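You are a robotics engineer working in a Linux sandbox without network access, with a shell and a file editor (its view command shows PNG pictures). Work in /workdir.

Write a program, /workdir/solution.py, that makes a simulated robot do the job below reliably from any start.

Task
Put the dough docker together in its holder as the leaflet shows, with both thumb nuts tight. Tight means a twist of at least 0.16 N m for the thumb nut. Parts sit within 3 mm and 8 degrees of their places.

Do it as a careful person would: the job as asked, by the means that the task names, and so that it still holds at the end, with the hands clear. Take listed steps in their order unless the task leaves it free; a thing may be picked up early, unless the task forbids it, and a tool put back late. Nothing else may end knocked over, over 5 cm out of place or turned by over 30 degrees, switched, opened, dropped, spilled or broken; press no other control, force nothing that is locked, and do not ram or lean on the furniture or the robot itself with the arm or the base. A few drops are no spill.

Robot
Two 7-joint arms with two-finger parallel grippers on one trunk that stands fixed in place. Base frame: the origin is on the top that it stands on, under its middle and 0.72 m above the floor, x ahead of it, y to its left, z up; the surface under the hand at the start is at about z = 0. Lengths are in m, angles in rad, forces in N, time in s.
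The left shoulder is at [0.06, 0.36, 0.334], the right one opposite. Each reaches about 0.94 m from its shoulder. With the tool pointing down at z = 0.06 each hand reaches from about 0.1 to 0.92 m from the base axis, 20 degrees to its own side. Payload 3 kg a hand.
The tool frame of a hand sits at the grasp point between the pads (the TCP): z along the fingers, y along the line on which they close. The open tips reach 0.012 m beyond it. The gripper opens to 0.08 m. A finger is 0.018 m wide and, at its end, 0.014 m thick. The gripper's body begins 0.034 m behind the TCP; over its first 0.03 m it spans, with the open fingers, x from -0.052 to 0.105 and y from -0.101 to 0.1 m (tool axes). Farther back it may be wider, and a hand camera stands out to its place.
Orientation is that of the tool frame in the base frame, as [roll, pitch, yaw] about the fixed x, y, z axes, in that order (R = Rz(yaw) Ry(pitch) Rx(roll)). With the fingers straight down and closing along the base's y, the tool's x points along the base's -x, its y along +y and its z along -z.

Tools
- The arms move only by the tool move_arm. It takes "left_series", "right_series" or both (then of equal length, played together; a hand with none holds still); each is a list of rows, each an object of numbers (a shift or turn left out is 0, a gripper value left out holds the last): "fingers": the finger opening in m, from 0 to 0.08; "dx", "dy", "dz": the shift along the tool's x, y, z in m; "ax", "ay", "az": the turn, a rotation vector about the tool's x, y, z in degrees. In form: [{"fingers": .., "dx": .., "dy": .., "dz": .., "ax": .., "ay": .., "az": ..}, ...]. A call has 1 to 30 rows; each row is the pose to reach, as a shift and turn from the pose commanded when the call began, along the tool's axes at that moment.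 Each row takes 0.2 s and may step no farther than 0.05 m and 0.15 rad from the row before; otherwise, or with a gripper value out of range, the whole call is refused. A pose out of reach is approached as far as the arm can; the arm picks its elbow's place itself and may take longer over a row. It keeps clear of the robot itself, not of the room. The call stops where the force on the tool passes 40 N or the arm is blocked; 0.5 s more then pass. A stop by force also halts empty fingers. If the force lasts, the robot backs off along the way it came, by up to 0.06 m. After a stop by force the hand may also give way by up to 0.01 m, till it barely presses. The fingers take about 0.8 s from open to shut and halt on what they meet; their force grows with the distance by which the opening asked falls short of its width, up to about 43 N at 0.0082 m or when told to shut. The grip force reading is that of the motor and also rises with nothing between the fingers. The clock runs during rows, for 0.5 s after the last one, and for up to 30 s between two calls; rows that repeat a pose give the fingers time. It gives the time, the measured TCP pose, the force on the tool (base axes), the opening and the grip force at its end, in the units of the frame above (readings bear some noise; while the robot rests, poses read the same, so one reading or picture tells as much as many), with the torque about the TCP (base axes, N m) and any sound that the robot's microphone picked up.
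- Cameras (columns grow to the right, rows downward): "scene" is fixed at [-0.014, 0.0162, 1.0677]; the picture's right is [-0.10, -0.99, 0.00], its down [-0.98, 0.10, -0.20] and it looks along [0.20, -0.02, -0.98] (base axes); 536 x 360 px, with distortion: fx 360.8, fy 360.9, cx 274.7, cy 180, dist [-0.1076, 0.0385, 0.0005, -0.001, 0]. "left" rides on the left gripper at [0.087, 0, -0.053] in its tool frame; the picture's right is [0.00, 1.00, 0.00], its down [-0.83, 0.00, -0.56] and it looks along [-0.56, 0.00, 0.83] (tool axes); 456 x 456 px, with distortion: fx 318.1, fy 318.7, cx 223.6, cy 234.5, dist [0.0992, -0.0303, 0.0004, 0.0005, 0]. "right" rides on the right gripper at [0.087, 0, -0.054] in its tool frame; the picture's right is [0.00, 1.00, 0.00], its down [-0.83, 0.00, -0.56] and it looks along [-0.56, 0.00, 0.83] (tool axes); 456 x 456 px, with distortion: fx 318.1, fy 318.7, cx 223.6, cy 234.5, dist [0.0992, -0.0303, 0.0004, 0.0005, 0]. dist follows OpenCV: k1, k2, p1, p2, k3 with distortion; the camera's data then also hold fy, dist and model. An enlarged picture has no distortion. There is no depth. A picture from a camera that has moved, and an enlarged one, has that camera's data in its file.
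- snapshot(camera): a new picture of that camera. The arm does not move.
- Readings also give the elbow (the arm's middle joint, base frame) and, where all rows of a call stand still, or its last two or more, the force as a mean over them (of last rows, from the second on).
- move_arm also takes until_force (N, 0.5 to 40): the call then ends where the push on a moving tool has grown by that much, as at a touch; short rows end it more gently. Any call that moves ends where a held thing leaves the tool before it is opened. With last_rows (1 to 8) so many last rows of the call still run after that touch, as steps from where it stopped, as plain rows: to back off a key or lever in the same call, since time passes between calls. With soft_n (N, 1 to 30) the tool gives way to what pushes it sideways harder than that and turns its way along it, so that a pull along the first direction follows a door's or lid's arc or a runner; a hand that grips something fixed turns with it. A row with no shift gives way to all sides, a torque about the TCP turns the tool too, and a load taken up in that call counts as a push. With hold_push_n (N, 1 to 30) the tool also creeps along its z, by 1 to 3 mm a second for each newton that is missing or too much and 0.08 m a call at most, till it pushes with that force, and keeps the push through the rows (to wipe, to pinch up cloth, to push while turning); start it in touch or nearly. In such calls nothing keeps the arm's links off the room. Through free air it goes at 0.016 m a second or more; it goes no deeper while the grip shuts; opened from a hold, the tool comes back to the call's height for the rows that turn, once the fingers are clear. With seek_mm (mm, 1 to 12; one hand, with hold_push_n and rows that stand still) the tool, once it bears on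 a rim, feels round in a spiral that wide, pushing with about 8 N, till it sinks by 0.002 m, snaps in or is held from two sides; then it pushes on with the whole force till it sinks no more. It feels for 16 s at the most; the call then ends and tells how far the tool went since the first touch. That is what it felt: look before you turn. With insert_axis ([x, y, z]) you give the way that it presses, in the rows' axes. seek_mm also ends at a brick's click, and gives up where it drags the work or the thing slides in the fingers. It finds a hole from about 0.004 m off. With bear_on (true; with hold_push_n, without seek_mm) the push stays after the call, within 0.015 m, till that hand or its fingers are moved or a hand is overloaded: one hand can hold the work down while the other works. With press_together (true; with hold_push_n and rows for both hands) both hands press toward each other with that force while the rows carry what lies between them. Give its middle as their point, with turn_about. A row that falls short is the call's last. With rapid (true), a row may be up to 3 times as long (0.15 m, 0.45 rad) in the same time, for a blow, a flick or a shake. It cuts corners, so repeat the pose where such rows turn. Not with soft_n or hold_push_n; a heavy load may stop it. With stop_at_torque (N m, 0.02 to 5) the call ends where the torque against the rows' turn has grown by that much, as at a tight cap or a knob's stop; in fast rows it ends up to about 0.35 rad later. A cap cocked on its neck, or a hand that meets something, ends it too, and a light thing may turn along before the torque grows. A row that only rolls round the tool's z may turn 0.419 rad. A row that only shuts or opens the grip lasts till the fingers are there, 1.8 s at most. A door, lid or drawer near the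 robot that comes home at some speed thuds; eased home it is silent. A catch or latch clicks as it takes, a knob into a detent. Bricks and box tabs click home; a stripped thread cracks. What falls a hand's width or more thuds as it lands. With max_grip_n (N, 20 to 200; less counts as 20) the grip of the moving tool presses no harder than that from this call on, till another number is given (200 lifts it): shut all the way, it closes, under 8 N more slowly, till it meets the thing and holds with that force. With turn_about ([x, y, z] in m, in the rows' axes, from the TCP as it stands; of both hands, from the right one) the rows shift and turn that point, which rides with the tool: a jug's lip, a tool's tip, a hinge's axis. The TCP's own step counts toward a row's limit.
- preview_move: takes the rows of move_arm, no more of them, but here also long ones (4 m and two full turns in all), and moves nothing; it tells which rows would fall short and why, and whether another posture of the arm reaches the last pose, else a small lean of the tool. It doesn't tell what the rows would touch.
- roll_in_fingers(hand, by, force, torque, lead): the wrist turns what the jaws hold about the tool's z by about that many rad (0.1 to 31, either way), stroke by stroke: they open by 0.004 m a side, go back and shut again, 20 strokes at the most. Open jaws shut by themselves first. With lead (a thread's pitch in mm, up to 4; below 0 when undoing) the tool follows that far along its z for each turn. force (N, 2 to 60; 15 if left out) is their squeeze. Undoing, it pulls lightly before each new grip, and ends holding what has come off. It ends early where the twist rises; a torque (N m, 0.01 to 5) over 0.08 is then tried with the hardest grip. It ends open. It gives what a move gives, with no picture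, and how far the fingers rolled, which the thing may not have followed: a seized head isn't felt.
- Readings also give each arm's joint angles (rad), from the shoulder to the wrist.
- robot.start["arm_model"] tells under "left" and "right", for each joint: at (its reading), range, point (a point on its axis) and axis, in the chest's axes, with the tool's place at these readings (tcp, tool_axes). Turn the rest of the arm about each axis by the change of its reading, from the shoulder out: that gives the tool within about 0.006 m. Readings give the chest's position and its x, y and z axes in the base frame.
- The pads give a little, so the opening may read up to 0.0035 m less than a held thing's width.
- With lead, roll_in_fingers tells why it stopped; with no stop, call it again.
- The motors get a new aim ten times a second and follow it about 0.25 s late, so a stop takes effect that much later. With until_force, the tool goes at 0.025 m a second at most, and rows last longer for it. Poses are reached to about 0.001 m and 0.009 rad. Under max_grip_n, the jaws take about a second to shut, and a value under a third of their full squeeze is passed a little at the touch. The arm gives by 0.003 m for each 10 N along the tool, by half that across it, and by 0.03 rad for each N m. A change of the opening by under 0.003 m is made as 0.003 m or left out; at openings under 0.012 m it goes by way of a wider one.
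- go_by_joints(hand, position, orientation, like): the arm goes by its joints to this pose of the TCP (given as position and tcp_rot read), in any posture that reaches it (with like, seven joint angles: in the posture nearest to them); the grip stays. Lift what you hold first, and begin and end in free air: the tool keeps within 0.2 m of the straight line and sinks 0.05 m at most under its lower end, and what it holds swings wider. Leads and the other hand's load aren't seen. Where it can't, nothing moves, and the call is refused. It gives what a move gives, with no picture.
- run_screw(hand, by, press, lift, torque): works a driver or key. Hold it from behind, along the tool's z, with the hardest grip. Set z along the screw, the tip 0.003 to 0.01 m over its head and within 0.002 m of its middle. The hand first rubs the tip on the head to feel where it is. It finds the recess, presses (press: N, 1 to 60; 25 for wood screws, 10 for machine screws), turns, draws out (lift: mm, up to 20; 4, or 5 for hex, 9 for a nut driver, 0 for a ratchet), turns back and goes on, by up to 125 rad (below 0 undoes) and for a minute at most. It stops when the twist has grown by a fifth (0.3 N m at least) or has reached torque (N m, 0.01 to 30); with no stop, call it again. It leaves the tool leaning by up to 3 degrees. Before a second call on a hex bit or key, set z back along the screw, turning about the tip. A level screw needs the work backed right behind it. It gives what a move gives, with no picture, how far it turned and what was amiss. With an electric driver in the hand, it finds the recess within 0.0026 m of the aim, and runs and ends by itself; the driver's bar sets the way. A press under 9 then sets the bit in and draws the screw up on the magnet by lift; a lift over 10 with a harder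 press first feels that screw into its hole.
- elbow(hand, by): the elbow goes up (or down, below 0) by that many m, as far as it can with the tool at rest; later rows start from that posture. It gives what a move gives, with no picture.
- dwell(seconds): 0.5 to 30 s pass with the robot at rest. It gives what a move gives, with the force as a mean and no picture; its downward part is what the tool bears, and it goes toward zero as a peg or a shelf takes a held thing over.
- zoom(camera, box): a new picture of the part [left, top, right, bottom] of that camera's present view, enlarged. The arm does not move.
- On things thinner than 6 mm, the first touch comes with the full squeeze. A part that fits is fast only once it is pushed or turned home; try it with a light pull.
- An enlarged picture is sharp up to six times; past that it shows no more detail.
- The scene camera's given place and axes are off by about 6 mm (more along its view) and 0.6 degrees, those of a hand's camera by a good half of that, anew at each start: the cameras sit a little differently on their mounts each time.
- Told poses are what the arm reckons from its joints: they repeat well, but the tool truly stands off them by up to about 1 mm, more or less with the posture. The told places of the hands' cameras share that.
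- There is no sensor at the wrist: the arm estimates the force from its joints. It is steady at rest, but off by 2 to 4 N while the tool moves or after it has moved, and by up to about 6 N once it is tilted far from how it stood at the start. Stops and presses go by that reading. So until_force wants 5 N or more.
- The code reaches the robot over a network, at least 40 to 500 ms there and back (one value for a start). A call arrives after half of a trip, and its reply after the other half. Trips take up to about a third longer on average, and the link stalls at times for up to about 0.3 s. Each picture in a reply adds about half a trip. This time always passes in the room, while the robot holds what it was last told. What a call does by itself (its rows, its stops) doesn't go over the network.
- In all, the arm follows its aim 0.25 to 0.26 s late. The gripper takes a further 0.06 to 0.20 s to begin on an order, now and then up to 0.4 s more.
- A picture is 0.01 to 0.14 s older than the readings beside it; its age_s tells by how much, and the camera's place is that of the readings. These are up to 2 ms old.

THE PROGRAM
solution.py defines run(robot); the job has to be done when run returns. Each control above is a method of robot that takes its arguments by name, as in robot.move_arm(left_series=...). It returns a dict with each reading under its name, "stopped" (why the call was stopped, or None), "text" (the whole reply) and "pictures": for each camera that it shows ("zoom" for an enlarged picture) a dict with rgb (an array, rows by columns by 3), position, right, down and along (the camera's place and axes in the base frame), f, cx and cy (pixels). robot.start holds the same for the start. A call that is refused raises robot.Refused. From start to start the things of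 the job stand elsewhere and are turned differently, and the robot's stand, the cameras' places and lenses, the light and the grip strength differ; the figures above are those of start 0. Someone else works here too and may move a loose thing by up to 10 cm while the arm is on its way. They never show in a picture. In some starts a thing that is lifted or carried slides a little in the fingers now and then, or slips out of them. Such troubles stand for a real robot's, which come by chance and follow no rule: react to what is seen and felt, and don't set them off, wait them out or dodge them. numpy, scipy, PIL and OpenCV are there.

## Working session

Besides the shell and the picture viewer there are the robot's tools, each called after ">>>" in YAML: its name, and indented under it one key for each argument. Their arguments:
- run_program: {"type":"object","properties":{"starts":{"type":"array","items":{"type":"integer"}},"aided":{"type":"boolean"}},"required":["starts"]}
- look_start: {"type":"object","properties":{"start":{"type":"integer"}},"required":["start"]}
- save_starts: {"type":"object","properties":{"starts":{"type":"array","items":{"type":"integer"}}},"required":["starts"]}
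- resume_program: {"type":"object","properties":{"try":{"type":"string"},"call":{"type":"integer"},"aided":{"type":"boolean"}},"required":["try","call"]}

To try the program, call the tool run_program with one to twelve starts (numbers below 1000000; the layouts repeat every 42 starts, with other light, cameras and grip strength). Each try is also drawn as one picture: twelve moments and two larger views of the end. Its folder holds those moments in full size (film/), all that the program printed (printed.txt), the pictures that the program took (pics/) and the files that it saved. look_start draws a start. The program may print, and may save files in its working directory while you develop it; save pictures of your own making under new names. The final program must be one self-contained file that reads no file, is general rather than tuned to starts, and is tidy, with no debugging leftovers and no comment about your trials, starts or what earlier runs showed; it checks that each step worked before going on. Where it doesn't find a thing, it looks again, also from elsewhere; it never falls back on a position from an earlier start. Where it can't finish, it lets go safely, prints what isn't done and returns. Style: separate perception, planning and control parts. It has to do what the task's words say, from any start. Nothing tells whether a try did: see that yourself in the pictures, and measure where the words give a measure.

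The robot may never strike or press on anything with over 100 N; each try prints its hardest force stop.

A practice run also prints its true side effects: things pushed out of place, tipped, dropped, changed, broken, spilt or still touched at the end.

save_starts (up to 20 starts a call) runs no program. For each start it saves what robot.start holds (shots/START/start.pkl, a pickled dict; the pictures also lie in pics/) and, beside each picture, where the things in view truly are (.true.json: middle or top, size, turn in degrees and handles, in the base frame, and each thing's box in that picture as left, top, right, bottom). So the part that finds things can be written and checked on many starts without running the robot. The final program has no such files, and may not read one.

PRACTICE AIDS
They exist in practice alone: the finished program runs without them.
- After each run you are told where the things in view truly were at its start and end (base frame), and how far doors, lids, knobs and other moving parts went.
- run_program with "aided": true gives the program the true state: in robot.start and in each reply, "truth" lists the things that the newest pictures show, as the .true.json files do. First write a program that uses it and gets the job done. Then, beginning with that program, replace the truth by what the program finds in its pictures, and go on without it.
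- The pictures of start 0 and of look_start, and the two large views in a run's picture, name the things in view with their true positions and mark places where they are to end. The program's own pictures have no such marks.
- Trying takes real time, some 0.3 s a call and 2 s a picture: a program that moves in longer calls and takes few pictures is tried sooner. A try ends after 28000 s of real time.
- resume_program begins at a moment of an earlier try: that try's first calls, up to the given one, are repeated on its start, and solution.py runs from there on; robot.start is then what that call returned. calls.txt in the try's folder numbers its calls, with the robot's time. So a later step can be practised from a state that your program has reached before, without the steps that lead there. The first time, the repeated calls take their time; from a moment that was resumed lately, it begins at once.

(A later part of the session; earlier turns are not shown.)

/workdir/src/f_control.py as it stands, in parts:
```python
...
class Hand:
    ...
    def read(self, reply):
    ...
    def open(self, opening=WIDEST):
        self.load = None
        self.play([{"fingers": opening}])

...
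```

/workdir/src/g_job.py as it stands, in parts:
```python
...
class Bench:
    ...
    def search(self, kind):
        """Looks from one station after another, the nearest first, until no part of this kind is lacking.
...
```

>>> run_program:
  starts: [8,22,25,0,5,41,9,32]
  aided: true

```text
start 8: the program ran to its end; ended at 15 s after 11 calls; force stops 0; side effects: none; picture: runs/035_start8/film.png
truly, at the start (base frame, m): brass collar middle [0.447, -0.13, 0.005], turned 61.0 degrees; pin wheel middle [0.188, -0.183, 0.005], turned -169.0 degrees; red spacer middle [0.135, 0.041, 0.005], turned -53.0 degrees; pin wheel middle [0.162, 0.232, 0.005], turned -115.0 degrees; red spacer middle [0.182, 0.017, 0.005], turned -74.0 degrees; pin wheel middle [0.56, 0.013, 0.005], turned -113.0 degrees; red spacer middle [0.217, 0.093, 0.005], turned 9.0 degrees; pin wheel middle [0.139, -0.09, 0.005], turned -29.0 degrees; red spacer middle [0.166, 0.132, 0.005], turned 62.0 degrees; pin wheel middle [0.449, 0.09, 0.005], turned 78.0 degrees; red spacer middle [0.306, -0.297, 0.005], turned 171.0 degrees; pin wheel middle [0.433, 0.22, 0.005], turned 21.0 degrees; brass collar middle [0.328, 0.052, 0.005], turned 160.0 degrees; side plate middle [0.411, -0.261, 0.005], turned -40.0 degrees; thumb nut middle [0.352, -0.18, 0.008], turned 168.0 degrees; thumb nut middle [0.275, -0.215, 0.008], turned 40.0 degrees
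truly, at the end (base frame, m): brass collar middle [0.447, -0.13, 0.005], turned 61.0 degrees; pin wheel middle [0.188, -0.183, 0.005], turned -169.0 degrees; red spacer middle [0.135, 0.041, 0.005], turned -53.0 degrees; pin wheel middle [0.162, 0.232, 0.005], turned -115.0 degrees; red spacer middle [0.182, 0.017, 0.005], turned -74.0 degrees; pin wheel middle [0.56, 0.013, 0.005], turned -113.0 degrees; red spacer middle [0.217, 0.093, 0.005], turned 9.0 degrees; pin wheel middle [0.139, -0.09, 0.005], turned -29.0 degrees; red spacer middle [0.166, 0.132, 0.005], turned 62.0 degrees; pin wheel middle [0.449, 0.09, 0.005], turned 78.0 degrees; pin wheel middle [0.433, 0.22, 0.005], turned 21.0 degrees; brass collar middle [0.328, 0.052, 0.005], turned 160.0 degrees; side plate middle [0.411, -0.261, 0.005], turned -40.0 degrees; thumb nut middle [0.352, -0.18, 0.008], turned 167.0 degrees; thumb nut middle [0.275, -0.215, 0.008], turned 40.0 degrees; docker frame middle [0.374, -0.03, 0.086], turned -90.0 degrees
thumb nut right [(20, 0.0249, 21.1), (34, 0.0249, 20.7), (40, 0.0249, 20.8), (200, 0.0249, 20.7)]

start 22: the program ran to its end; ended at 17 s after 11 calls; force stops 0; side effects: none; picture: runs/035_start22/film.png
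truly, at the start (base frame, m): brass collar middle [0.385, -0.151, 0.005], turned 10.0 degrees; pin wheel middle [0.25, -0.2, 0.005], turned -156.0 degrees; red spacer middle [0.142, 0.141, 0.005], turned -50.0 degrees; pin wheel middle [0.175, 0.236, 0.005], turned -179.0 degrees; red spacer middle [0.251, -0.27, 0.005], turned 122.0 degrees; pin wheel middle [0.272, 0.086, 0.005], turned 142.0 degrees; red spacer middle [0.185, -0.274, 0.005], turned -150.0 degrees; pin wheel middle [0.556, 0.229, 0.005], turned -148.0 degrees; red spacer middle [0.333, -0.218, 0.005], turned -177.0 degrees; pin wheel middle [0.427, 0.139, 0.005], turned -174.0 degrees; red spacer middle [0.391, -0.296, 0.005], turned 78.0 degrees; pin wheel middle [0.537, 0.116, 0.005], turned 93.0 degrees; brass collar middle [0.252, -0.109, 0.005], turned -59.0 degrees; side plate middle [0.415, -0.202, 0.005], turned -85.0 degrees; thumb nut middle [0.449, -0.101, 0.008], turned 73.0 degrees; thumb nut middle [0.122, -0.038, 0.008], turned -90.0 degrees
truly, at the end (base frame, m): brass collar middle [0.385, -0.151, 0.005], turned 10.0 degrees; pin wheel middle [0.25, -0.2, 0.005], turned -156.0 degrees; red spacer middle [0.142, 0.141, 0.005], turned -50.0 degrees; pin wheel middle [0.175, 0.236, 0.005], turned -179.0 degrees; red spacer middle [0.251, -0.27, 0.005], turned 122.0 degrees; pin wheel middle [0.272, 0.086, 0.005], turned 142.0 degrees; red spacer middle [0.185, -0.274, 0.005], turned -150.0 degrees; pin wheel middle [0.556, 0.229, 0.005], turned -148.0 degrees; red spacer middle [0.333, -0.218, 0.005], turned -177.0 degrees; pin wheel middle [0.427, 0.139, 0.005], turned -174.0 degrees; red spacer middle [0.391, -0.296, 0.005], turned 78.0 degrees; pin wheel middle [0.537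, 0.116, 0.005], turned 93.0 degrees; brass collar middle [0.252, -0.109, 0.005], turned -59.0 degrees; side plate middle [0.415, -0.202, 0.005], turned -85.0 degrees; thumb nut middle [0.449, -0.101, 0.008], turned 73.0 degrees; thumb nut middle [0.122, -0.038, 0.008], turned -90.0 degrees
red spacer right [(20, 0.0, 15.9), (34, 0.0, 16.3), (40, 0.0, 16.0), (200, 0.0, 16.6)]

start 25: the program ran to its end; ended at 16 s after 11 calls; force stops 0; side effects: none; picture: runs/035_start25/film.png
truly, at the start (base frame, m): brass collar middle [0.381, -0.198, 0.005], turned 73.0 degrees; pin wheel middle [0.607, 0.243, 0.005], turned -37.0 degrees; red spacer middle [0.383, -0.116, 0.005], turned -175.0 degrees; pin wheel middle [0.232, 0.28, 0.005], turned 21.0 degrees; red spacer middle [0.086, 0.003, 0.005], turned -34.0 degrees; pin wheel middle [0.372, 0.188, 0.005], turned 155.0 degrees; red spacer middle [0.2, -0.014, 0.005], turned -82.0 degrees; pin wheel middle [0.361, 0.331, 0.005], turned -152.0 degrees; red spacer middle [0.432, -0.022, 0.005], turned 89.0 degrees; pin wheel middle [0.542, 0.061, 0.005], turned 165.0 degrees; red spacer middle [0.468, 0.16, 0.005], turned -176.0 degrees; pin wheel middle [0.143, 0.141, 0.005], turned 29.0 degrees; brass collar middle [0.209, -0.216, 0.005], turned 51.0 degrees; side plate middle [0.298, -0.137, 0.005], turned -174.0 degrees; thumb nut middle [0.263, -0.056, 0.008], turned -68.0 degrees; thumb nut middle [0.23, -0.123, 0.008], turned 148.0 degrees
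truly, at the end (base frame, m): brass collar middle [0.381, -0.198, 0.005], turned 67.0 degrees; pin wheel middle [0.607, 0.243, 0.005], turned -37.0 degrees; red spacer middle [0.383, -0.116, 0.005], turned -175.0 degrees; pin wheel middle [0.232, 0.28, 0.005], turned 21.0 degrees; red spacer middle [0.086, 0.003, 0.005], turned -34.0 degrees; pin wheel middle [0.372, 0.188, 0.005], turned 155.0 degrees; red spacer middle [0.2, -0.014, 0.005], turned -82.0 degrees; pin wheel middle [0.361, 0.331, 0.005], turned -152.0 degrees; red spacer middle [0.432, -0.022, 0.005], turned 89.0 degrees; pin wheel middle [0.542, 0.061, 0.005], turned 165.0 degrees; red spacer middle [0.468, 0.16, 0.005], turned -176.0 degrees; pin wheel middle [0.143, 0.141, 0.005], turned 29.0 degrees; brass collar middle [0.209, -0.216, 0.005], turned 51.0 degrees; side plate middle [0.298, -0.137, 0.005], turned -174.0 degrees; thumb nut middle [0.263, -0.056, 0.008], turned -68.0 degrees; thumb nut middle [0.23, -0.123, 0.008], turned 148.0 degrees
brass collar right [(20, 0.0233, 18.3), (34, 0.0226, 34.5), (40, 0.0226, 38.4), (200, 0.0226, 37.2)]

start 0: the program ran to its end; ended at 17 s after 11 calls; force stops 0; side effects: none; picture: runs/035_start0/film.png
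truly, at the start (base frame, m): brass collar middle [0.154, 0.058, 0.005], turned 38.0 degrees; pin wheel middle [0.239, 0.174, 0.005], turned 106.0 degrees; red spacer middle [0.131, 0.14, 0.005], turned -85.0 degrees; pin wheel middle [0.136, 0.244, 0.005], turned 179.0 degrees; red spacer middle [0.372, 0.076, 0.005], turned 97.0 degrees; pin wheel middle [0.326, 0.142, 0.005], turned -2.0 degrees; red spacer middle [0.409, -0.275, 0.005], turned 20.0 degrees; pin wheel middle [0.407, -0.135, 0.005], turned 64.0 degrees; red spacer middle [0.094, 0.059, 0.005], turned 17.0 degrees; pin wheel middle [0.463, 0.122, 0.005], turned -86.0 degrees; red spacer middle [0.227, -0.338, 0.005], turned -142.0 degrees; pin wheel middle [0.243, 0.29, 0.005], turned 68.0 degrees; brass collar middle [0.134, -0.079, 0.005], turned 123.0 degrees; side plate middle [0.315, -0.106, 0.005], turned 147.0 degrees; thumb nut middle [0.193, -0.187, 0.008], turned -100.0 degrees; thumb nut middle [0.251, -0.089, 0.008], turned -168.0 degrees
truly, at the end (base frame, m): brass collar middle [0.154, 0.058, 0.005], turned 38.0 degrees; pin wheel middle [0.239, 0.174, 0.005], turned 106.0 degrees; red spacer middle [0.131, 0.14, 0.005], turned -85.0 degrees; pin wheel middle [0.136, 0.244, 0.005], turned 179.0 degrees; red spacer middle [0.372, 0.076, 0.005], turned 97.0 degrees; pin wheel middle [0.326, 0.142, 0.005], turned -2.0 degrees; red spacer middle [0.409, -0.276, 0.005], turned 24.0 degrees; pin wheel middle [0.407, -0.135, 0.005], turned 64.0 degrees; red spacer middle [0.094, 0.059, 0.005], turned 17.0 degrees; pin wheel middle [0.463, 0.122, 0.005], turned -86.0 degrees; red spacer middle [0.227, -0.338, 0.005], turned -142.0 degrees; pin wheel middle [0.243, 0.29, 0.005],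 turned 68.0 degrees; brass collar middle [0.134, -0.079, 0.005], turned 123.0 degrees; side plate middle [0.315, -0.106, 0.005], turned 147.0 degrees; thumb nut middle [0.193, -0.187, 0.008], turned -100.0 degrees; thumb nut middle [0.251, -0.089, 0.008], turned -168.0 degrees
red spacer right [(20, 0.02, 17.1), (34, 0.0197, 33.0), (40, 0.0197, 42.9), (200, 0.0197, 42.8)]

start 5: the program ran to its end; ended at 0 s after 0 calls; force stops 0; side effects: none; picture: runs/035_start5/film.png
truly, at the start (base frame, m): brass collar middle [0.398, -0.113, 0.005], turned -164.0 degrees; pin wheel middle [0.204, 0.264, 0.005], turned -15.0 degrees; red spacer middle [0.265, -0.013, 0.005], turned -160.0 degrees; pin wheel middle [0.173, 0.007, 0.005], turned 93.0 degrees; red spacer middle [0.403, -0.169, 0.005], turned -151.0 degrees; pin wheel middle [0.351, 0.182, 0.005], turned 115.0 degrees; red spacer middle [0.189, 0.124, 0.005], turned 88.0 degrees; pin wheel middle [0.258, 0.163, 0.005], turned -15.0 degrees; red spacer middle [0.165, -0.12, 0.005], turned 10.0 degrees; pin wheel middle [0.569, 0.103, 0.005], turned -170.0 degrees; red spacer middle [0.302, -0.159, 0.005], turned -162.0 degrees; pin wheel middle [0.446, 0.215, 0.005], turned -169.0 degrees; brass collar middle [0.52, 0.187, 0.005], turned 76.0 degrees; side plate middle [0.35, -0.238, 0.005], turned -95.0 degrees; thumb nut middle [0.347, -0.095, 0.008], turned -139.0 degrees; thumb nut middle [0.254, -0.085, 0.008], turned -67.0 degrees
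truly, at the end (base frame, m): brass collar middle [0.398, -0.113, 0.005], turned -164.0 degrees; pin wheel middle [0.204, 0.264, 0.005], turned -15.0 degrees; red spacer middle [0.265, -0.013, 0.005], turned -160.0 degrees; pin wheel middle [0.173, 0.007, 0.005], turned 93.0 degrees; red spacer middle [0.403, -0.169, 0.005], turned -151.0 degrees; pin wheel middle [0.351, 0.182, 0.005], turned 115.0 degrees; red spacer middle [0.189, 0.124, 0.005], turned 88.0 degrees; pin wheel middle [0.258, 0.163, 0.005], turned -15.0 degrees; red spacer middle [0.165, -0.12, 0.005], turned 10.0 degrees; pin wheel middle [0.569, 0.103, 0.005], turned -170.0 degrees; red spacer middle [0.302, -0.159, 0.005], turned -162.0 degrees; pin wheel middle [0.446, 0.215, 0.005], turned -169.0 degrees; brass collar middle [0.52, 0.187, 0.005], turned 76.0 degrees; side plate middle [0.35, -0.238, 0.005], turned -95.0 degrees; thumb nut middle [0.347, -0.095, 0.008], turned -139.0 degrees; thumb nut middle [0.254, -0.085, 0.008], turned -67.0 degrees
none

start 41: the program ran to its end; ended at 15 s after 11 calls; force stops 0; side effects: none; picture: runs/035_start41/film.png
truly, at the start (base frame, m): brass collar middle [0.247, -0.008, 0.005], turned -103.0 degrees; pin wheel middle [0.367, 0.245, 0.005], turned -137.0 degrees; red spacer middle [0.407, -0.213, 0.005], turned -167.0 degrees; pin wheel middle [0.144, 0.245, 0.005], turned -32.0 degrees; red spacer middle [0.471, -0.037, 0.005], turned 6.0 degrees; pin wheel middle [0.367, 0.148, 0.005], turned -95.0 degrees; red spacer middle [0.143, 0.085, 0.005], turned -162.0 degrees; pin wheel middle [0.13, 0.151, 0.005], turned -9.0 degrees; red spacer middle [0.537, 0.114, 0.005], turned -29.0 degrees; pin wheel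 middle [0.54, 0.187, 0.005], turned -177.0 degrees; red spacer middle [0.411, -0.044, 0.005], turned 149.0 degrees; pin wheel middle [0.538, 0.374, 0.005], turned -106.0 degrees; brass collar middle [0.141, 0.001, 0.005], turned 162.0 degrees; side plate middle [0.345, -0.063, 0.005], turned -158.0 degrees; thumb nut middle [0.225, 0.194, 0.008], turned 120.0 degrees; thumb nut middle [0.329, -0.204, 0.008], turned -5.0 degrees
truly, at the end (base frame, m): brass collar middle [0.247, -0.008, 0.005], turned -103.0 degrees; pin wheel middle [0.367, 0.245, 0.005], turned -137.0 degrees; red spacer middle [0.407, -0.213, 0.005], turned -167.0 degrees; pin wheel middle [0.144, 0.245, 0.005], turned -32.0 degrees; red spacer middle [0.471, -0.037, 0.005], turned 6.0 degrees; pin wheel middle [0.367, 0.148, 0.005], turned -95.0 degrees; red spacer middle [0.143, 0.085, 0.005], turned -162.0 degrees; pin wheel middle [0.13, 0.151, 0.005], turned -9.0 degrees; red spacer middle [0.537, 0.114, 0.005], turned -29.0 degrees; pin wheel middle [0.54, 0.187, 0.005], turned -177.0 degrees; red spacer middle [0.411, -0.044, 0.005], turned 149.0 degrees; pin wheel middle [0.538, 0.374, 0.005], turned -106.0 degrees; brass collar middle [0.141, 0.001, 0.005], turned 162.0 degrees; side plate middle [0.345, -0.063, 0.005], turned -158.0 degrees; thumb nut middle [0.225, 0.194, 0.008], turned 120.0 degrees; thumb nut middle [0.329, -0.204, 0.008], turned -5.0 degrees
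thumb nut right [(20, 0.0252, 21.8), (34, 0.0252, 21.9), (40, 0.0252, 21.7), (200, 0.0252, 21.8)]

start 9: the program ran to its end; ended at 16 s after 11 calls; force stops 0; side effects: none; picture: runs/035_start9/film.png
truly, at the start (base frame, m): brass collar middle [0.298, -0.256, 0.005], turned -74.0 degrees; pin wheel middle [0.496, 0.233, 0.005], turned -67.0 degrees; red spacer middle [0.245, -0.135, 0.005], turned -34.0 degrees; pin wheel middle [0.104, 0.207, 0.005], turned -79.0 degrees; red spacer middle [0.388, -0.251, 0.005], turned 80.0 degrees; pin wheel middle [0.119, 0.106, 0.005], turned -87.0 degrees; red spacer middle [0.085, -0.127, 0.005], turned 178.0 degrees; pin wheel middle [0.335, 0.24, 0.005], turned -35.0 degrees; red spacer middle [0.251, -0.212, 0.005], turned -132.0 degrees; pin wheel middle [0.24, 0.116, 0.005], turned -78.0 degrees; red spacer middle [0.331, -0.051, 0.005], turned -145.0 degrees; pin wheel middle [0.461, 0.129, 0.005], turned -172.0 degrees; brass collar middle [0.286, -0.087, 0.005], turned -81.0 degrees; side plate middle [0.399, -0.117, 0.005], turned 153.0 degrees; thumb nut middle [0.211, -0.06, 0.008], turned -57.0 degrees; thumb nut middle [0.155, -0.076, 0.008], turned -99.0 degrees
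truly, at the end (base frame, m): brass collar middle [0.298, -0.256, 0.005], turned -74.0 degrees; pin wheel middle [0.496, 0.233, 0.005], turned -67.0 degrees; red spacer middle [0.245, -0.135, 0.005], turned -34.0 degrees; pin wheel middle [0.104, 0.207, 0.005], turned -79.0 degrees; red spacer middle [0.388, -0.251, 0.005], turned 80.0 degrees; pin wheel middle [0.119, 0.106, 0.005], turned -87.0 degrees; pin wheel middle [0.335, 0.24, 0.005], turned -35.0 degrees; red spacer middle [0.251, -0.212, 0.005], turned -132.0 degrees; pin wheel middle [0.24, 0.116, 0.005], turned -78.0 degrees; red spacer middle [0.331, -0.051, 0.005], turned -145.0 degrees; pin wheel middle [0.461, 0.129, 0.005], turned -172.0 degrees; brass collar middle [0.286, -0.087, 0.005], turned -81.0 degrees; side plate middle [0.399, -0.117, 0.005], turned 153.0 degrees; thumb nut middle [0.211, -0.06, 0.008], turned -57.0 degrees; docker leaflet middle [0.569, -0.173, 0.12], turned -91.0 degrees; docker frame middle [0.324, 0.02, 0.086], turned -90.0 degrees
brass collar right [(20, 0.0235, 20.9), (34, 0.0235, 20.6), (40, 0.0235, 20.6), (200, 0.0235, 21.0)]

start 32: the program ran to its end; ended at 16 s after 11 calls; force stops 1, the hardest at 65 N; side effects: none; picture: runs/035_start32/film.png
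truly, at the start (base frame, m): brass collar middle [0.241, -0.209, 0.005], turned 170.0 degrees; pin wheel middle [0.324, 0.03, 0.005], turned -126.0 degrees; pin wheel middle [0.295, 0.129, 0.005], turned -145.0 degrees; red spacer middle [0.361, -0.359, 0.005], turned 63.0 degrees; red spacer middle [0.234, -0.068, 0.005], turned -148.0 degrees; pin wheel middle [0.565, -0.08, 0.005], turned 55.0 degrees; red spacer middle [0.291, -0.048, 0.005], turned -1.0 degrees; pin wheel middle [0.36, -0.061, 0.005], turned -87.0 degrees; red spacer middle [0.437, -0.383, 0.005], turned -131.0 degrees; pin wheel middle [0.647, 0.022, 0.005], turned 109.0 degrees; brass collar middle [0.41, 0.012, 0.005], turned -41.0 degrees; side plate middle [0.333, -0.266, 0.005], turned 78.0 degrees; thumb nut middle [0.426, -0.251, 0.008], turned -92.0 degrees; thumb nut middle [0.482, -0.208, 0.008], turned 24.0 degrees; oil cruet middle [0.425, 0.22, 0.063], turned -85.0 degrees; vinegar cruet middle [0.425, 0.305, 0.063], turned -94.0 degrees
truly, at the end (base frame, m): brass collar middle [0.241, -0.209, 0.005], turned 170.0 degrees; pin wheel middle [0.324, 0.03, 0.005], turned -126.0 degrees; pin wheel middle [0.295, 0.129, 0.005], turned -145.0 degrees; red spacer middle [0.361, -0.359, 0.005], turned 63.0 degrees; red spacer middle [0.234, -0.068, 0.005], turned -148.0 degrees; pin wheel middle [0.565, -0.08, 0.005], turned 55.0 degrees; red spacer middle [0.291, -0.048, 0.005], turned -1.0 degrees; pin wheel middle [0.36, -0.061, 0.005], turned -87.0 degrees; red spacer middle [0.437, -0.383, 0.005], turned -131.0 degrees; pin wheel middle [0.647, 0.022, 0.005], turned 109.0 degrees; brass collar middle [0.41, 0.012, 0.005], turned -41.0 degrees; side plate middle [0.333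, -0.266, 0.005], turned 78.0 degrees; thumb nut middle [0.426, -0.251, 0.008], turned -92.0 degrees; thumb nut middle [0.482, -0.208, 0.008], turned 24.0 degrees; docker frame middle [0.374, -0.13, 0.086], turned -90.0 degrees; docker leaflet middle [0.621, -0.37, 0.12], turned -91.0 degrees
thumb nut right [(20, 0.0, 0.1), (34, 0.0, 0.0), (40, 0.0, 32.9), (200, 0.0, 34.0)]
```

```bash
cd /workdir; cat > t23.py <<'E'
import pickle,re,sys,glob,numpy as np
for run in sys.argv[1:]:
    log=open('runs/%s/dev.log'%run).read().split('\n'); on=False; last=None; out=[]; h0=None; tot=0; ms=[]; y0=None
    for l in log:
        if '>> tighten' in l: on=True; out.append('\n NUT'); y0=None; tot=0; h0=None; last=None
        if '<< tighten' in l: on=False
        if not on: continue
        m=re.search(r'#(\d+) fit nut \S+ \[(.*?)\]',l)
        if m and m.group(1)!=last:
            last=m.group(1); p=np.array(m.group(2).split(','),float)/1e3
            T=pickle.load(open('runs/%s/v/%04d.pkl'%(run,int(last)),'rb'))['truth'] or []
            T=[t for t in T if 'nut' in t['name'] and np.linalg.norm(np.array(t['centre'][:2])-p[:2])<0.01]
            if T:
                y=T[0]['yaw']
                if y0 is not None and p[2]<0.1715: out.append('\n  hand %4.0f nut %4.0f %s'%(tot,(y0-y+20)%360-20,' '.join(ms[-7:])))
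                y0=y; tot=0; ms=[]; h0=None
        m=re.search(r'move . \[.*?\] h(\S+) t\S+ w(\S+) .* Mz (\S+)',l)
        if m:
            h,w,mz=map(float,m.groups())
            if w<28:
                if h0 is not None: tot+=(h0-h+10)%360-10
                h0=h; ms.append('%d'%round(100*mz))
            elif h0 is not None and not ms[-1].startswith('('): ms.append('(%d)'%round(100*mz))
    print(run,''.join(out))
E
python3 t23.py 034_start8 030_start25 032_start9 031_start32
```

```text
034_start8 
 NUT
  hand  283 nut  284 3 -2 -8 0 1 0 (2)
  hand  284 nut  279 2 -3 -4 -7 0 -3 (-8)
  hand  245 nut  226 -7 -4 -12 4 -9 19 (0)
  hand  189 nut    1 3 -8 1 11 -2 22 (-4)
  hand   37 nut    0 -11 10 14 (0)
  hand  189 nut    1 5 -7 14 -6 1 17 (-11)
  hand   94 nut    1 -6 -6 11 8 0 7 (-7)
  hand   37 nut    0 -9 10 14 (-1)
  hand  246 nut    1 8 -4 9 -1 10 16 (3)
  hand   18 nut    0 -14 16 (3)
  hand  113 nut    1 13 -15 6 -5 -7 27 (8)
  hand   56 nut    0 4 -12 -7 19 (2)
  hand   94 nut    0 0 -2 6 6 5 8 (-12)
  hand   37 nut    1 -5 0 21 (0)
  hand   94 nut    0 -7 -1 9 -8 -4 20 (0)
  hand  132 nut    1 2 14 8 12 -14 27 (13)
  hand  132 nut    0 16 5 22 -5 0 22 (-1)
  hand  151 nut    1 13 5 11 -1 10 17 (-2)
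  hand   19 nut    0 -9 19 (3)
  hand   56 nut    0 -2 -6 -6 18 (2)
  hand  151 nut    0 11 -3 2 17 -9 20 (8)
  hand  113 nut    1 10 -1 -4 15 -13 13 (4)
  hand   18 nut    0 -8 17 (-6)
  hand   38 nut    0 -1 -5 20 (3)
030_start25 
 NUT
  hand  284 nut  283 2 0 6 -1 -3 -1 (2)
  hand  284 nut  285 -6 -11 -9 6 7 -2 (-4)
  hand  284 nut  283 0 -12 9 7 1 6 (6)
  hand  283 nut  257 8 -8 2 8 7 47 (5)
 NUT
  hand  189 nut  189 1 0 1 -21 -5 10 (9)
  hand   94 nut   94 12 -6 10 -3 -3 7 (5)
  hand  132 nut  133 -7 -11 -10 1 5 16 (18)
  hand  152 nut  151 8 2 -3 0 -1 -8 (-2)
  hand  283 nut  283 -3 -2 9 9 7 22 (5)
  hand   18 nut    5 2 35 (0)
032_start9 
 NUT
  hand  283 nut  285 9 12 (21)
  hand  284 nut  283 4 11 15 16 0 4 (6)
  hand  284 nut  284 10 7 8 -3 14 5 (4)
  hand   38 nut   38 4 -8 18 (16)
  hand  208 nut  196 4 4 8 8 18 44 (16)
  hand   19 nut    2 9 33 (22)
  hand  113 nut    1 24 12 8 -2 7 20 (9)
  hand   57 nut    1 4 15 12 39 (17)
  hand   94 nut    1 18 14 33 31 12 15 (-5)
 NUT
  hand  276 nut  276 1 9 (12)
  hand  227 nut  223 10 10 3 -5 9 18 (21)
  hand  284 nut  285 -12 5 4 6 15 3 (13)
  hand  284 nut  282 4 13 3 14 10 11 (11)
  hand   56 nut   35 3 -11 -1 27 (17)
  hand   56 nut    1 9 7 21 47 (15)
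  hand  151 nut    2 5 19 12 7 13 37 (6)
  hand   56 nut    0 7 15 -4 26 (5)
  hand   76 nut    1 9 11 8 -7 23 (17)
  hand   57 nut    0 20 33 -3 24 (20)
  hand   56 nut    0 14 30 -3 20 (4)
  hand   38 nut    0 10 0 25 (10)
  hand   56 nut    1 4 12 9 34 (14)
031_start32 
 NUT
  hand  284 nut  283 28 9 10 13 5 26 (23)
  hand  284 nut  284 16 16 20 17 19 26 (25)
  hand  264 nut  258 22 6 16 24 23 53 (24)
 NUT
  hand  284 nut  283 22 24 24 12 14 20 (17)
  hand  264 nut  241 15 21 19 29 21 60 (19)
```

```bash
cd /workdir; python3 - <<'E'
import pickle,cv2,numpy as np
ims=[pickle.load(open('runs/034_start8/v/%04d.pkl'%n,'rb'))['pic']['rgb'][:,:,::-1] for n in (221,235)]
cv2.imwrite('view/n.png',np.hstack(ims))
E
```

```text
(no output)
```

View /workdir/view/n.png

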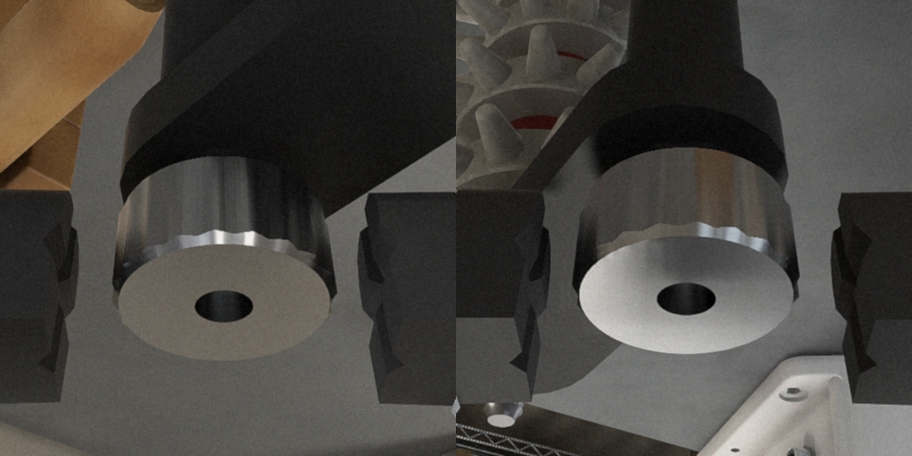

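```bash
cd /workdir; grep -c "stop_at_torque" runs/*/dev.log 2>/dev/null | grep -v ":0"; grep -l "stop_at_torque" runs/0[01]*/solution.py | tr '\n' ' '; for r in 010 011 013 014; do echo == $r; cut -c1-200 runs/${r}_start0/printed.txt | head -24; done; cat hook_t.py
```

```text
runs/016_start17/dev.log:8
runs/010_start0/solution.py runs/011_start0/solution.py runs/014_start0/solution.py runs/015_start0/solution.py runs/015_start17/solution.py runs/016_start0/solution.py runs/016_start17/solution.py runs/017_start0/solution.py runs/018_start0/solution.py runs/018_start1/solution.py runs/018_start2/solution.py runs/018_start3/solution.py runs/019_start1/solution.py runs/019_start16/solution.py runs/019_start20/solution.py runs/019_start21/solution.py runs/019_start34/solution.py runs/019_start4/solution.py runs/019_start5/solution.py runs/019_start6/solution.py runs/019_start7/solution.py runs/019_start8/solution.py == 010
first 90.3 [0.2308, 0.0211, 0.1751] rot [-3.14, 0.0, 2.518] F [-0.2, 0.2, 3.2] M [-0.08, 0.17, 0.23] w 0.0248 17.2 q 1.171 1.775 [] [([0.231, 0.021, 0.166], 98.0, 0)]
grip 0.035 0.0348 0.1 91.8 []
back 94.9 [0.2307, 0.021, 0.174] rot [-3.138, -0.002, 0.836] F [-0.8, 0.7, 0.7] M [0.06, -0.21, 0.19] w 0.0348 0.2 q 1.573 -2.772 [] 
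go right [0.2304 0.0206 0.1751] err [0.3 0.1 0.3] [ 0.14  0.15 -0.46] stop None t 95.8 F [-0.6, 0.0, 0.0] w 0.0348 q [1.569, -0.117, -0.433, 2.663, -0.084, 0.585, -2.759] real 1.0 []
grip 0.0 0.0251 16.9 97.5 []
shut 97.5 [0.2305, 0.02, 0.1754] rot [3.138, 0.007, 0.827] F [0.6, -0.2, 0.3] M [0.03, 0.07, 0.21] w 0.0251 16.9 q 1.569 -2.756 [] 
turn 6.8 98.6 [0.2303, 0.0203, 0.1754] rot [3.136, 0.0, 0.459] F [-0.2, 0.2, 0.1] M [0.07, -0.04, 0.19] w 0.0248 16.6 q 1.506 -2.389 ['stopped in row 3 (right hand): the torque grew by the amount aske
grip 0.035 0.0348 0.1 100.2 []
back 104.5 [0.2293, 0.0209, 0.1756] rot [-3.138, 0.004, 2.573] F [-0.4, 0.2, 0.1] M [-0.14, -0.1, 0.17] w 0.0348 0.1 q 2.69 -3.644 [] 
go right [0.2304 0.0206 0.1744] err [-0.8  0.   0.3] [-0.3  -0.08 -0.  ] stop None t 105.4 F [-1.3, 0.4, -0.1] w 0.0348 q [2.688, -1.723, -1.419, 2.531, -1.534, 1.787, -3.644] real 1.7 []
grip 0.0 0.0248 17.0 107.1 []
shut 107.1 [0.2306, 0.0206, 0.1748] rot [-3.138, 0.004, 2.573] F [-1.5, 0.0, 0.4] M [-0.16, -0.22, 0.25] w 0.0248 17.0 q 2.686 -3.648 [] 
turn 11.4 110.3 [0.2308, 0.0202, 0.1742] rot [3.14, -0.002, -2.028] F [-2.4, -0.7, 2.5] M [0.04, -0.22, 0.23] w 0.0248 17.6 q 2.597 0.846 [] [([0.231, 0.02, 0.166], 169.0, 0)]
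grip 0.035 0.0348 0.0 111.7 []
back 115.5 [0.2303, 0.0203, 0.174] rot [3.14, 0.0, 2.569] F [0.8, -0.8, 0.1] M [0.07, -0.08, 0.0] w 0.0348 0.0 q 2.681 -3.644 [] 
go right [0.2304 0.0206 0.1737] err [-0.5 -0.2 -0.1] [-0.23 -0.19 -0.06] stop None t 116.4 F [-0.2, -0.7, -1.0] w 0.0348 q [2.686, -1.723, -1.421, 2.532, -1.538, 1.785, -3.641] real 1.0 []
grip 0.0 0.0254 17.3 117.9 []
shut 117.9 [0.2299, 0.0204, 0.1736] rot [-3.14, 0.005, 2.569] F [-0.2, -0.5, -0.9] M [0.0, -0.11, 0.08] w 0.0254 17.3 q 2.686 -3.641 [] 
turn 16.0 118.9 [0.2298, 0.0205, 0.1731] rot [-3.138, 0.01, 2.445] F [-0.4, -0.7, 0.7] M [0.15, -0.16, 0.16] w 0.0251 15.0 q 2.679 -3.519 ['stopped in row 2 (right hand): the torque grew by the amount
grip 0.035 0.0348 0.0 120.3 []
back 121.2 [0.2292, 0.0207, 0.1743] rot [3.141, 0.008, 2.574] F [-0.4, -1.0, -0.3] M [0.15, -0.25, 0.13] w 0.0348 0.0 q 2.691 -3.643 [] 
go right [0.2304 0.0206 0.173 ] err [-0.2  0.4 -0.7] [-0.33  0.08 -0.06] stop None t 122.8 F [0.9, -0.7, 0.1] w 0.0348 q [2.688, -1.726, -1.424, 2.529, -1.538, 1.785, -3.648] real 1.6 []
grip 0.0 0.0251 16.0 124.3 []
shut 124.3 [0.2301, 0.021, 0.1722] rot [-3.136, 0.002, 2.573] F [0.9, -0.6, 0.0] M [0.07, -0.06, 0.18] w 0.0251 16.0 q 2.688 -3.648 [] 
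== 011
grip 0.035 0.0348 0.1 192.3 []
back 195.0 [0.2305, 0.0203, 0.1697] rot [-3.14, -0.002, 2.079] F [0.3, 0.9, 1.6] M [0.29, 0.29, 0.29, 0.29] 0.290 w 0.0348 0.0 q 2.642 -3.178 [] 
go right [0.2304 0.0206 0.171 ] err [-0.1 -0.3  0.2] [-0.04  0.08 -0.63] stop None t 199.5 F [-0.4, -0.1, 1.2] w 0.0348 q [2.642, -1.428, -1.466, 2.541, -1.403, 1.511, -3.168] real 0.8 []
grip 0.0 0.0257 16.6 201.0 []
shut 201.0 [0.2303, 0.0202, 0.1711] rot [-3.14, 0.0, 2.068] F [-0.5, -0.3, 1.2] M [0.23, 0.22, 0.23, 0.22] 0.225 w 0.0257 16.6 q 2.642 -3.168 [] 
turn 27.1 207.8 [0.2299, 0.0205, 0.1704] rot [-3.14, -0.002, -2.883] F [-0.1, -0.2, 0.8] M [0.21, 0.19, 0.2, 0.2] 0.200 w 0.0257 16.9 q 2.594 1.674 [] [([0.23, 0.021, 0.162], 107.0, 0)]
grip 0.035 0.0356 0.0 212.7 []
back 216.1 [0.2296, 0.0203, 0.1709] rot [-3.136, 0.004, 2.075] F [-0.3, 1.3, -0.4] M [0.18, 0.22, 0.22, 0.22] 0.210 w 0.0356 0.0 q 2.648 -3.171 [] 
go right [0.2304 0.0206 0.1702] err [ 0.8 -0.2 -0.4] [ 0.08  0.08 -0.46] stop None t 220.6 F [-0.5, -0.5, 0.9] w 0.0356 q [2.641, -1.433, -1.471, 2.541, -1.412, 1.511, -3.164] real 1.8 []
grip 0.0 0.0251 16.1 222.2 []
shut 222.2 [0.2311, 0.0205, 0.1697] rot [3.134, 0.004, 2.067] F [0.2, 0.3, 1.0] M [0.25, 0.24, 0.24, 0.25] 0.245 w 0.0251 16.1 q 2.644 -3.161 [] 
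turn 32.1 229.1 [0.2308, 0.0204, 0.169] rot [-3.141, 0.005, -2.885] F [2.0, 0.4, 1.8] M [0.13, 0.1, 0.1, 0.11] 0.110 w 0.0248 20.9 q 2.597 1.693 [] [([0.23, 0.02, 0.162], -178.0, 0)]
grip 0.035 0.0348 0.0 234.0 []
back 237.4 [0.2305, 0.0207, 0.1686] rot [3.14, -0.003, 2.068] F [-0.7, 1.0, -0.7] M [0.18, 0.18, 0.18, 0.18] 0.180 w 0.0348 0.1 q 2.642 -3.166 [] 
go right [0.2304 0.0206 0.1694] err [0.3 0.  0. ] [ 0.19  0.   -0.17] stop None t 241.8 F [-0.3, 0.4, 0.5] w 0.0348 q [2.642, -1.433, -1.471, 2.541, -1.414, 1.51, -3.163] real 0.9 []
grip 0.0 0.0254 16.8 243.3 []
shut 243.3 [0.2307, 0.0207, 0.1694] rot [3.138, -0.003, 2.065] F [-0.1, 0.3, 0.6] M [0.16, 0.16, 0.16, 0.16] 0.160 w 0.0254 16.8 q 2.642 -3.163 [] 
turn 37.1 250.6 [0.2306, 0.0205, 0.1686] rot [-3.142, 0.0, -2.883] F [-0.6, 0.5, -0.5] M [0.1, 0.09, 0.09, 0.09] 0.092 w 0.0254 17.3 q 2.599 1.688 [] [([0.231, 0.021, 0.161], -101.0, 0)]
grip 0.035 0.0354 0.1 255.6 []
back 258.9 [0.2307, 0.0205, 0.1689] rot [-3.142, 0.0, 2.072] F [-0.4, 2.5, 0.4] M [0.28, 0.29, 0.28, 0.28] 0.283 w 0.0354 0.0 q 2.644 -3.17 [] 
go right [0.2304 0.0206 0.1686] err [ 0.3 -0.1  0.3] [ 0.02 -0.03 -0.29] stop None t 263.3 F [-0.1, 2.5, 0.2] w 0.0354 q [2.644, -1.435, -1.473, 2.539, -1.414, 1.515, -3.164] real 0.9 []
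grip 0.0 0.0251 16.4 265.0 []
shut 265.0 [0.2307, 0.0205, 0.1688] rot [3.141, 0.0, 2.067] F [-0.1, 2.5, 0.4] M [0.27, 0.28, 0.28, 0.28] 0.278 w 0.0251 16.4 q 2.644 -3.164 [] 
step 37.2 269.5 [0.2306, 0.0207, 0.1688] rot [-3.142, 0.0, 1.969] F [0.5, 0.0, 0.5] M [0.19, 0.2, 0.21, 0.21] 0.202 w 0.0251 16.7 q 2.644 -3.068 [] 
== 013
done 40
== 014
Not done, because the frame's studs are not in sight. Still to be put on: wheel, spacer, wheel, spacer, wheel, spacer, wheel, spacer, wheel, spacer, wheel, collar, plate, nut, nut.

def _tr(names=None):
    return [(t["name"].split()[-1], np.round(np.array(t["centre"]) * 1e3, 1).tolist(), round(t["yaw"], 1)) for t in (_TRUTH[0] or []) if "centre" in t and t["name"].split()[-1] in names]
_tw1 = Hand.let_go_twist
def _tw(self, o):
    r = _tw1(self, o); self.look_wide()
    dlog("T", [int(y) % 30 for z, y in sorted((c[2], y) for n, c, y in _tr(("wheel",)))], _tr(("nut",))); return r
Hand.let_go_twist = _tw
```

```bash
cd /workdir; sed -n '23,200p' runs/011_start0/printed.txt | grep -v "^go\|^grip" | sed -E 's/\[0\.2[0-9]+, 0\.0[0-9]+, (0\.[0-9]+)\] rot \[[^,]+, [^,]+, ([^]]+)\] F \[[^]]*\] M \[[^]]*\]/z \1 yaw \2 M/' | cut -c1-170 | head -70; grep -n "stop_at_torque" runs/011_start0/solution.py runs/019_start1/solution.py | cut -c1-220; grep "stop_at_torque" runs/016_start17/dev.log | cut -c1-260
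```

```text
shut 265.0 z 0.1688 yaw 2.067 M 0.278 w 0.0251 16.4 q 2.644 -3.164 [] 
step 37.2 269.5 z 0.1688 yaw 1.969 M 0.202 w 0.0251 16.7 q 2.644 -3.068 [] 
step 37.3 273.9 z 0.1688 yaw 1.87 M 0.300 w 0.0251 16.7 q 2.644 -2.969 [] [([0.231, 0.021, 0.161], -112.0, 0)]
step 37.4 278.8 z 0.1688 yaw 1.766 M 0.290 w 0.0251 15.9 q 2.642 -2.866 [] 
step 37.5 283.2 z 0.1687 yaw 1.672 M 0.263 w 0.0251 17.4 q 2.642 -2.773 [] [([0.231, 0.021, 0.161], -124.0, 0)]
step 37.6 287.9 z 0.1687 yaw 1.569 M 0.255 w 0.0251 16.5 q 2.642 -2.67 [] 
step 37.7 292.5 z 0.1687 yaw 1.471 M 0.135 w 0.0251 16.6 q 2.641 -2.573 [] [([0.231, 0.021, 0.161], -135.0, 0)]
step 37.8 297.4 z 0.1687 yaw 1.368 M 0.033 w 0.0251 17.2 q 2.642 -2.471 [] 
step 37.9 301.8 z 0.1687 yaw 1.272 M 0.375 w 0.0251 17.1 q 2.641 -2.375 [] [([0.231, 0.021, 0.161], -147.0, 0)]
step 38.0 306.6 z 0.1688 yaw 1.173 M 0.258 w 0.0254 17.3 q 2.641 -2.276 [] [([0.231, 0.021, 0.161], -150.0, 0)]
step 38.1 311.4 z 0.1687 yaw 1.068 M 0.417 w 0.0257 18.6 q 2.641 -2.173 [] [([0.231, 0.022, 0.161], -150.0, 1)]
step 38.2 316.1 z 0.1687 yaw 0.967 M 0.240 w 0.0257 18.2 q 2.641 -2.072 [] [([0.231, 0.022, 0.161], -150.0, 1)]
step 38.3 320.9 z 0.1686 yaw 0.869 M 0.242 w 0.0254 17.0 q 2.641 -1.974 [] [([0.231, 0.022, 0.161], -150.0, 0)]
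step 38.4 326.3 z 0.1687 yaw 0.769 M 0.200 w 0.0248 21.0 q 2.639 -1.878 [] [([0.231, 0.022, 0.161], -151.0, 0)]
step 38.5 331.0 z 0.1687 yaw 0.674 M 0.335 w 0.0248 20.7 q 2.639 -1.78 [] [([0.231, 0.022, 0.161], -156.0, 0)]
step 38.6 335.7 z 0.1686 yaw 0.576 M 0.278 w 0.0251 21.4 q 2.639 -1.686 [] [([0.231, 0.022, 0.161], -158.0, 0)]
step 38.7 341.1 z 0.1685 yaw 0.468 M 0.198 w 0.0254 20.5 q 2.635 -1.58 [] [([0.231, 0.021, 0.161], -158.0, 0)]
step 38.8 345.9 z 0.1685 yaw 0.372 M 0.285 w 0.0254 21.9 q 2.635 -1.485 [] [([0.231, 0.021, 0.161], -159.0, 0)]
step 38.9 350.6 z 0.1685 yaw 0.267 M 0.128 w 0.0254 20.7 q 2.635 -1.381 [] [([0.231, 0.021, 0.161], -159.0, 0)]
open 355.6 z 0.1684 yaw 0.267 M 0.073 w 0.0354 0.1 q 2.635 -1.381 [] [([0.231, 0.021, 0.161], -158.0, 0)]
hard 360.6 z 0.1684 yaw 0.267 M 0.085 w 0.0251 42.8 q 2.635 -1.381 [] [([0.231, 0.021, 0.161], -159.0, 0)]
hstep 39.0 365.4 z 0.1684 yaw 0.169 M 0.155 w 0.0246 42.8 q 2.634 -1.285 [] [([0.231, 0.021, 0.161], -159.0, 0)]
hstep 39.1 370.0 z 0.1684 yaw 0.079 M 0.395 w 0.0246 43.1 q 2.635 -1.192 [] [([0.231, 0.021, 0.161], -160.0, 0)]
hstep 39.2 374.7 z 0.1685 yaw -0.021 M 0.450 w 0.0246 43.2 q 2.634 -1.096 [] [([0.231, 0.021, 0.161], -165.0, 0)]
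hstep 39.3 379.6 z 0.1685 yaw -0.119 M 0.448 w 0.0246 43.0 q 2.632 -1.0 [] [([0.231, 0.021, 0.161], -169.0, 0)]
hstep 39.4 384.4 z 0.1685 yaw -0.22 M 0.448 w 0.0251 43.0 q 2.634 -0.899 [] [([0.231, 0.021, 0.161], -170.0, 0)]
hstep 39.5 389.1 z 0.1684 yaw -0.321 M 0.432 w 0.0251 43.2 q 2.632 -0.799 [] [([0.231, 0.021, 0.161], -171.0, 0)]
hstep 39.6 394.0 z 0.1684 yaw -0.432 M 0.278 w 0.0251 42.9 q 2.627 -0.688 [] [([0.231, 0.02, 0.161], -171.0, 0)]
hstep 39.7 398.7 z 0.1684 yaw -0.532 M 0.115 w 0.0248 42.6 q 2.628 -0.592 [] [([0.231, 0.021, 0.161], -171.0, 0)]
hstep 39.8 403.5 z 0.1684 yaw -0.627 M 0.225 w 0.0246 42.8 q 2.63 -0.497 [] [([0.231, 0.021, 0.161], -171.0, 0)]
hstep 39.9 408.3 z 0.1684 yaw -0.717 M 0.408 w 0.0248 43.0 q 2.63 -0.41 [] [([0.231, 0.021, 0.161], -172.0, 0)]
open 413.2 z 0.1683 yaw -0.735 M 0.120 w 0.0348 0.0 q 2.63 -0.391 [] [([0.231, 0.021, 0.161], -172.0, 0)]
runs/011_start0/solution.py:147:            turn(4.95,4.95/6283,stop_at_torque=0.3); total+=4.95; show('turn %.1f'%total,True,4)
runs/019_start1/solution.py:1777:                     "q", np.round(r[h + "_joint angles"], 2).tolist(), {k: v for k, v in kw.items() if k in ("until_force", "stop_at_torque")} or "", r.get("stopped") or "", " ".join(ext
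 811.6 #475 move l [331.3, 70.2, 169.8] h-173.9 t-0.1 w24.8 F [0.5, -1.0, 0.2] Mz -0.19 q [1.08, -0.15, -0.28, 2.73, -0.07, 0.56, -2.16] {'stop_at_torque': 0.24} stopped in row 26 (left hand): the torque grew by the amount asked; the commanded pose is now the 
 824.8 #481 move l [331.4, 70.7, 170.8] h-174.1 t0.0 w24.8 F [0.8, 0.2, 0.4] Mz -0.03 q [1.05, -0.15, -0.24, 2.73, -0.07, 0.56, -2.17] {'stop_at_torque': 0.3} stopped in row 26 (left hand): the torque grew by the amount asked; the commanded pose is now the mea
 834.2 #487 move l [331.3, 70.5, 170.6] h-144.8 t0.1 w24.8 F [0.5, -0.6, -0.2] Mz -0.07 q [0.98, -0.15, -0.17, 2.73, -0.05, 0.56, -1.68] {'stop_at_torque': 0.36} stopped in row 12 (left hand): the torque grew by the amount asked; the commanded pose is now the 
 848.0 #493 move l [331.4, 71.1, 170.4] h-179.9 t0.2 w25.1 F [-0.1, 0.7, -0.2] Mz 0.21 q [1.01, -0.16, -0.21, 2.73, -0.06, 0.56, -2.28] {'stop_at_torque': 0.42}  
1010.1 #573 move l [280.2, 70.8, 171.1] h164.5 t0.2 w25.1 F [0.5, -0.5, 0.7] Mz -0.03 q [1.31, -0.27, -0.43, 2.83, -0.21, 0.56, -2.35] {'stop_at_torque': 0.24}  
1023.3 #579 move l [278.6, 70.4, 170.1] h167.5 t0.0 w25.1 F [0.2, 0.4, 0.7] Mz -0.04 q [1.31, -0.26, -0.43, 2.83, -0.21, 0.56, -2.29] {'stop_at_torque': 0.3}  
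1035.7 #585 move l [278.6, 70.4, 170.9] h166.8 t0.1 w25.1 F [2.2, 0.1, 0.6] Mz -0.12 q [1.28, -0.27, -0.39, 2.83, -0.19, 0.56, -2.31] {'stop_at_torque': 0.36}  
1048.1 #591 move l [279.2, 71.8, 170.8] h168.0 t0.2 w24.8 F [2.0, -0.5, 0.7] Mz -0.01 q [1.28, -0.27, -0.4, 2.84, -0.19, 0.56, -2.3] {'stop_at_torque': 0.42}  
```

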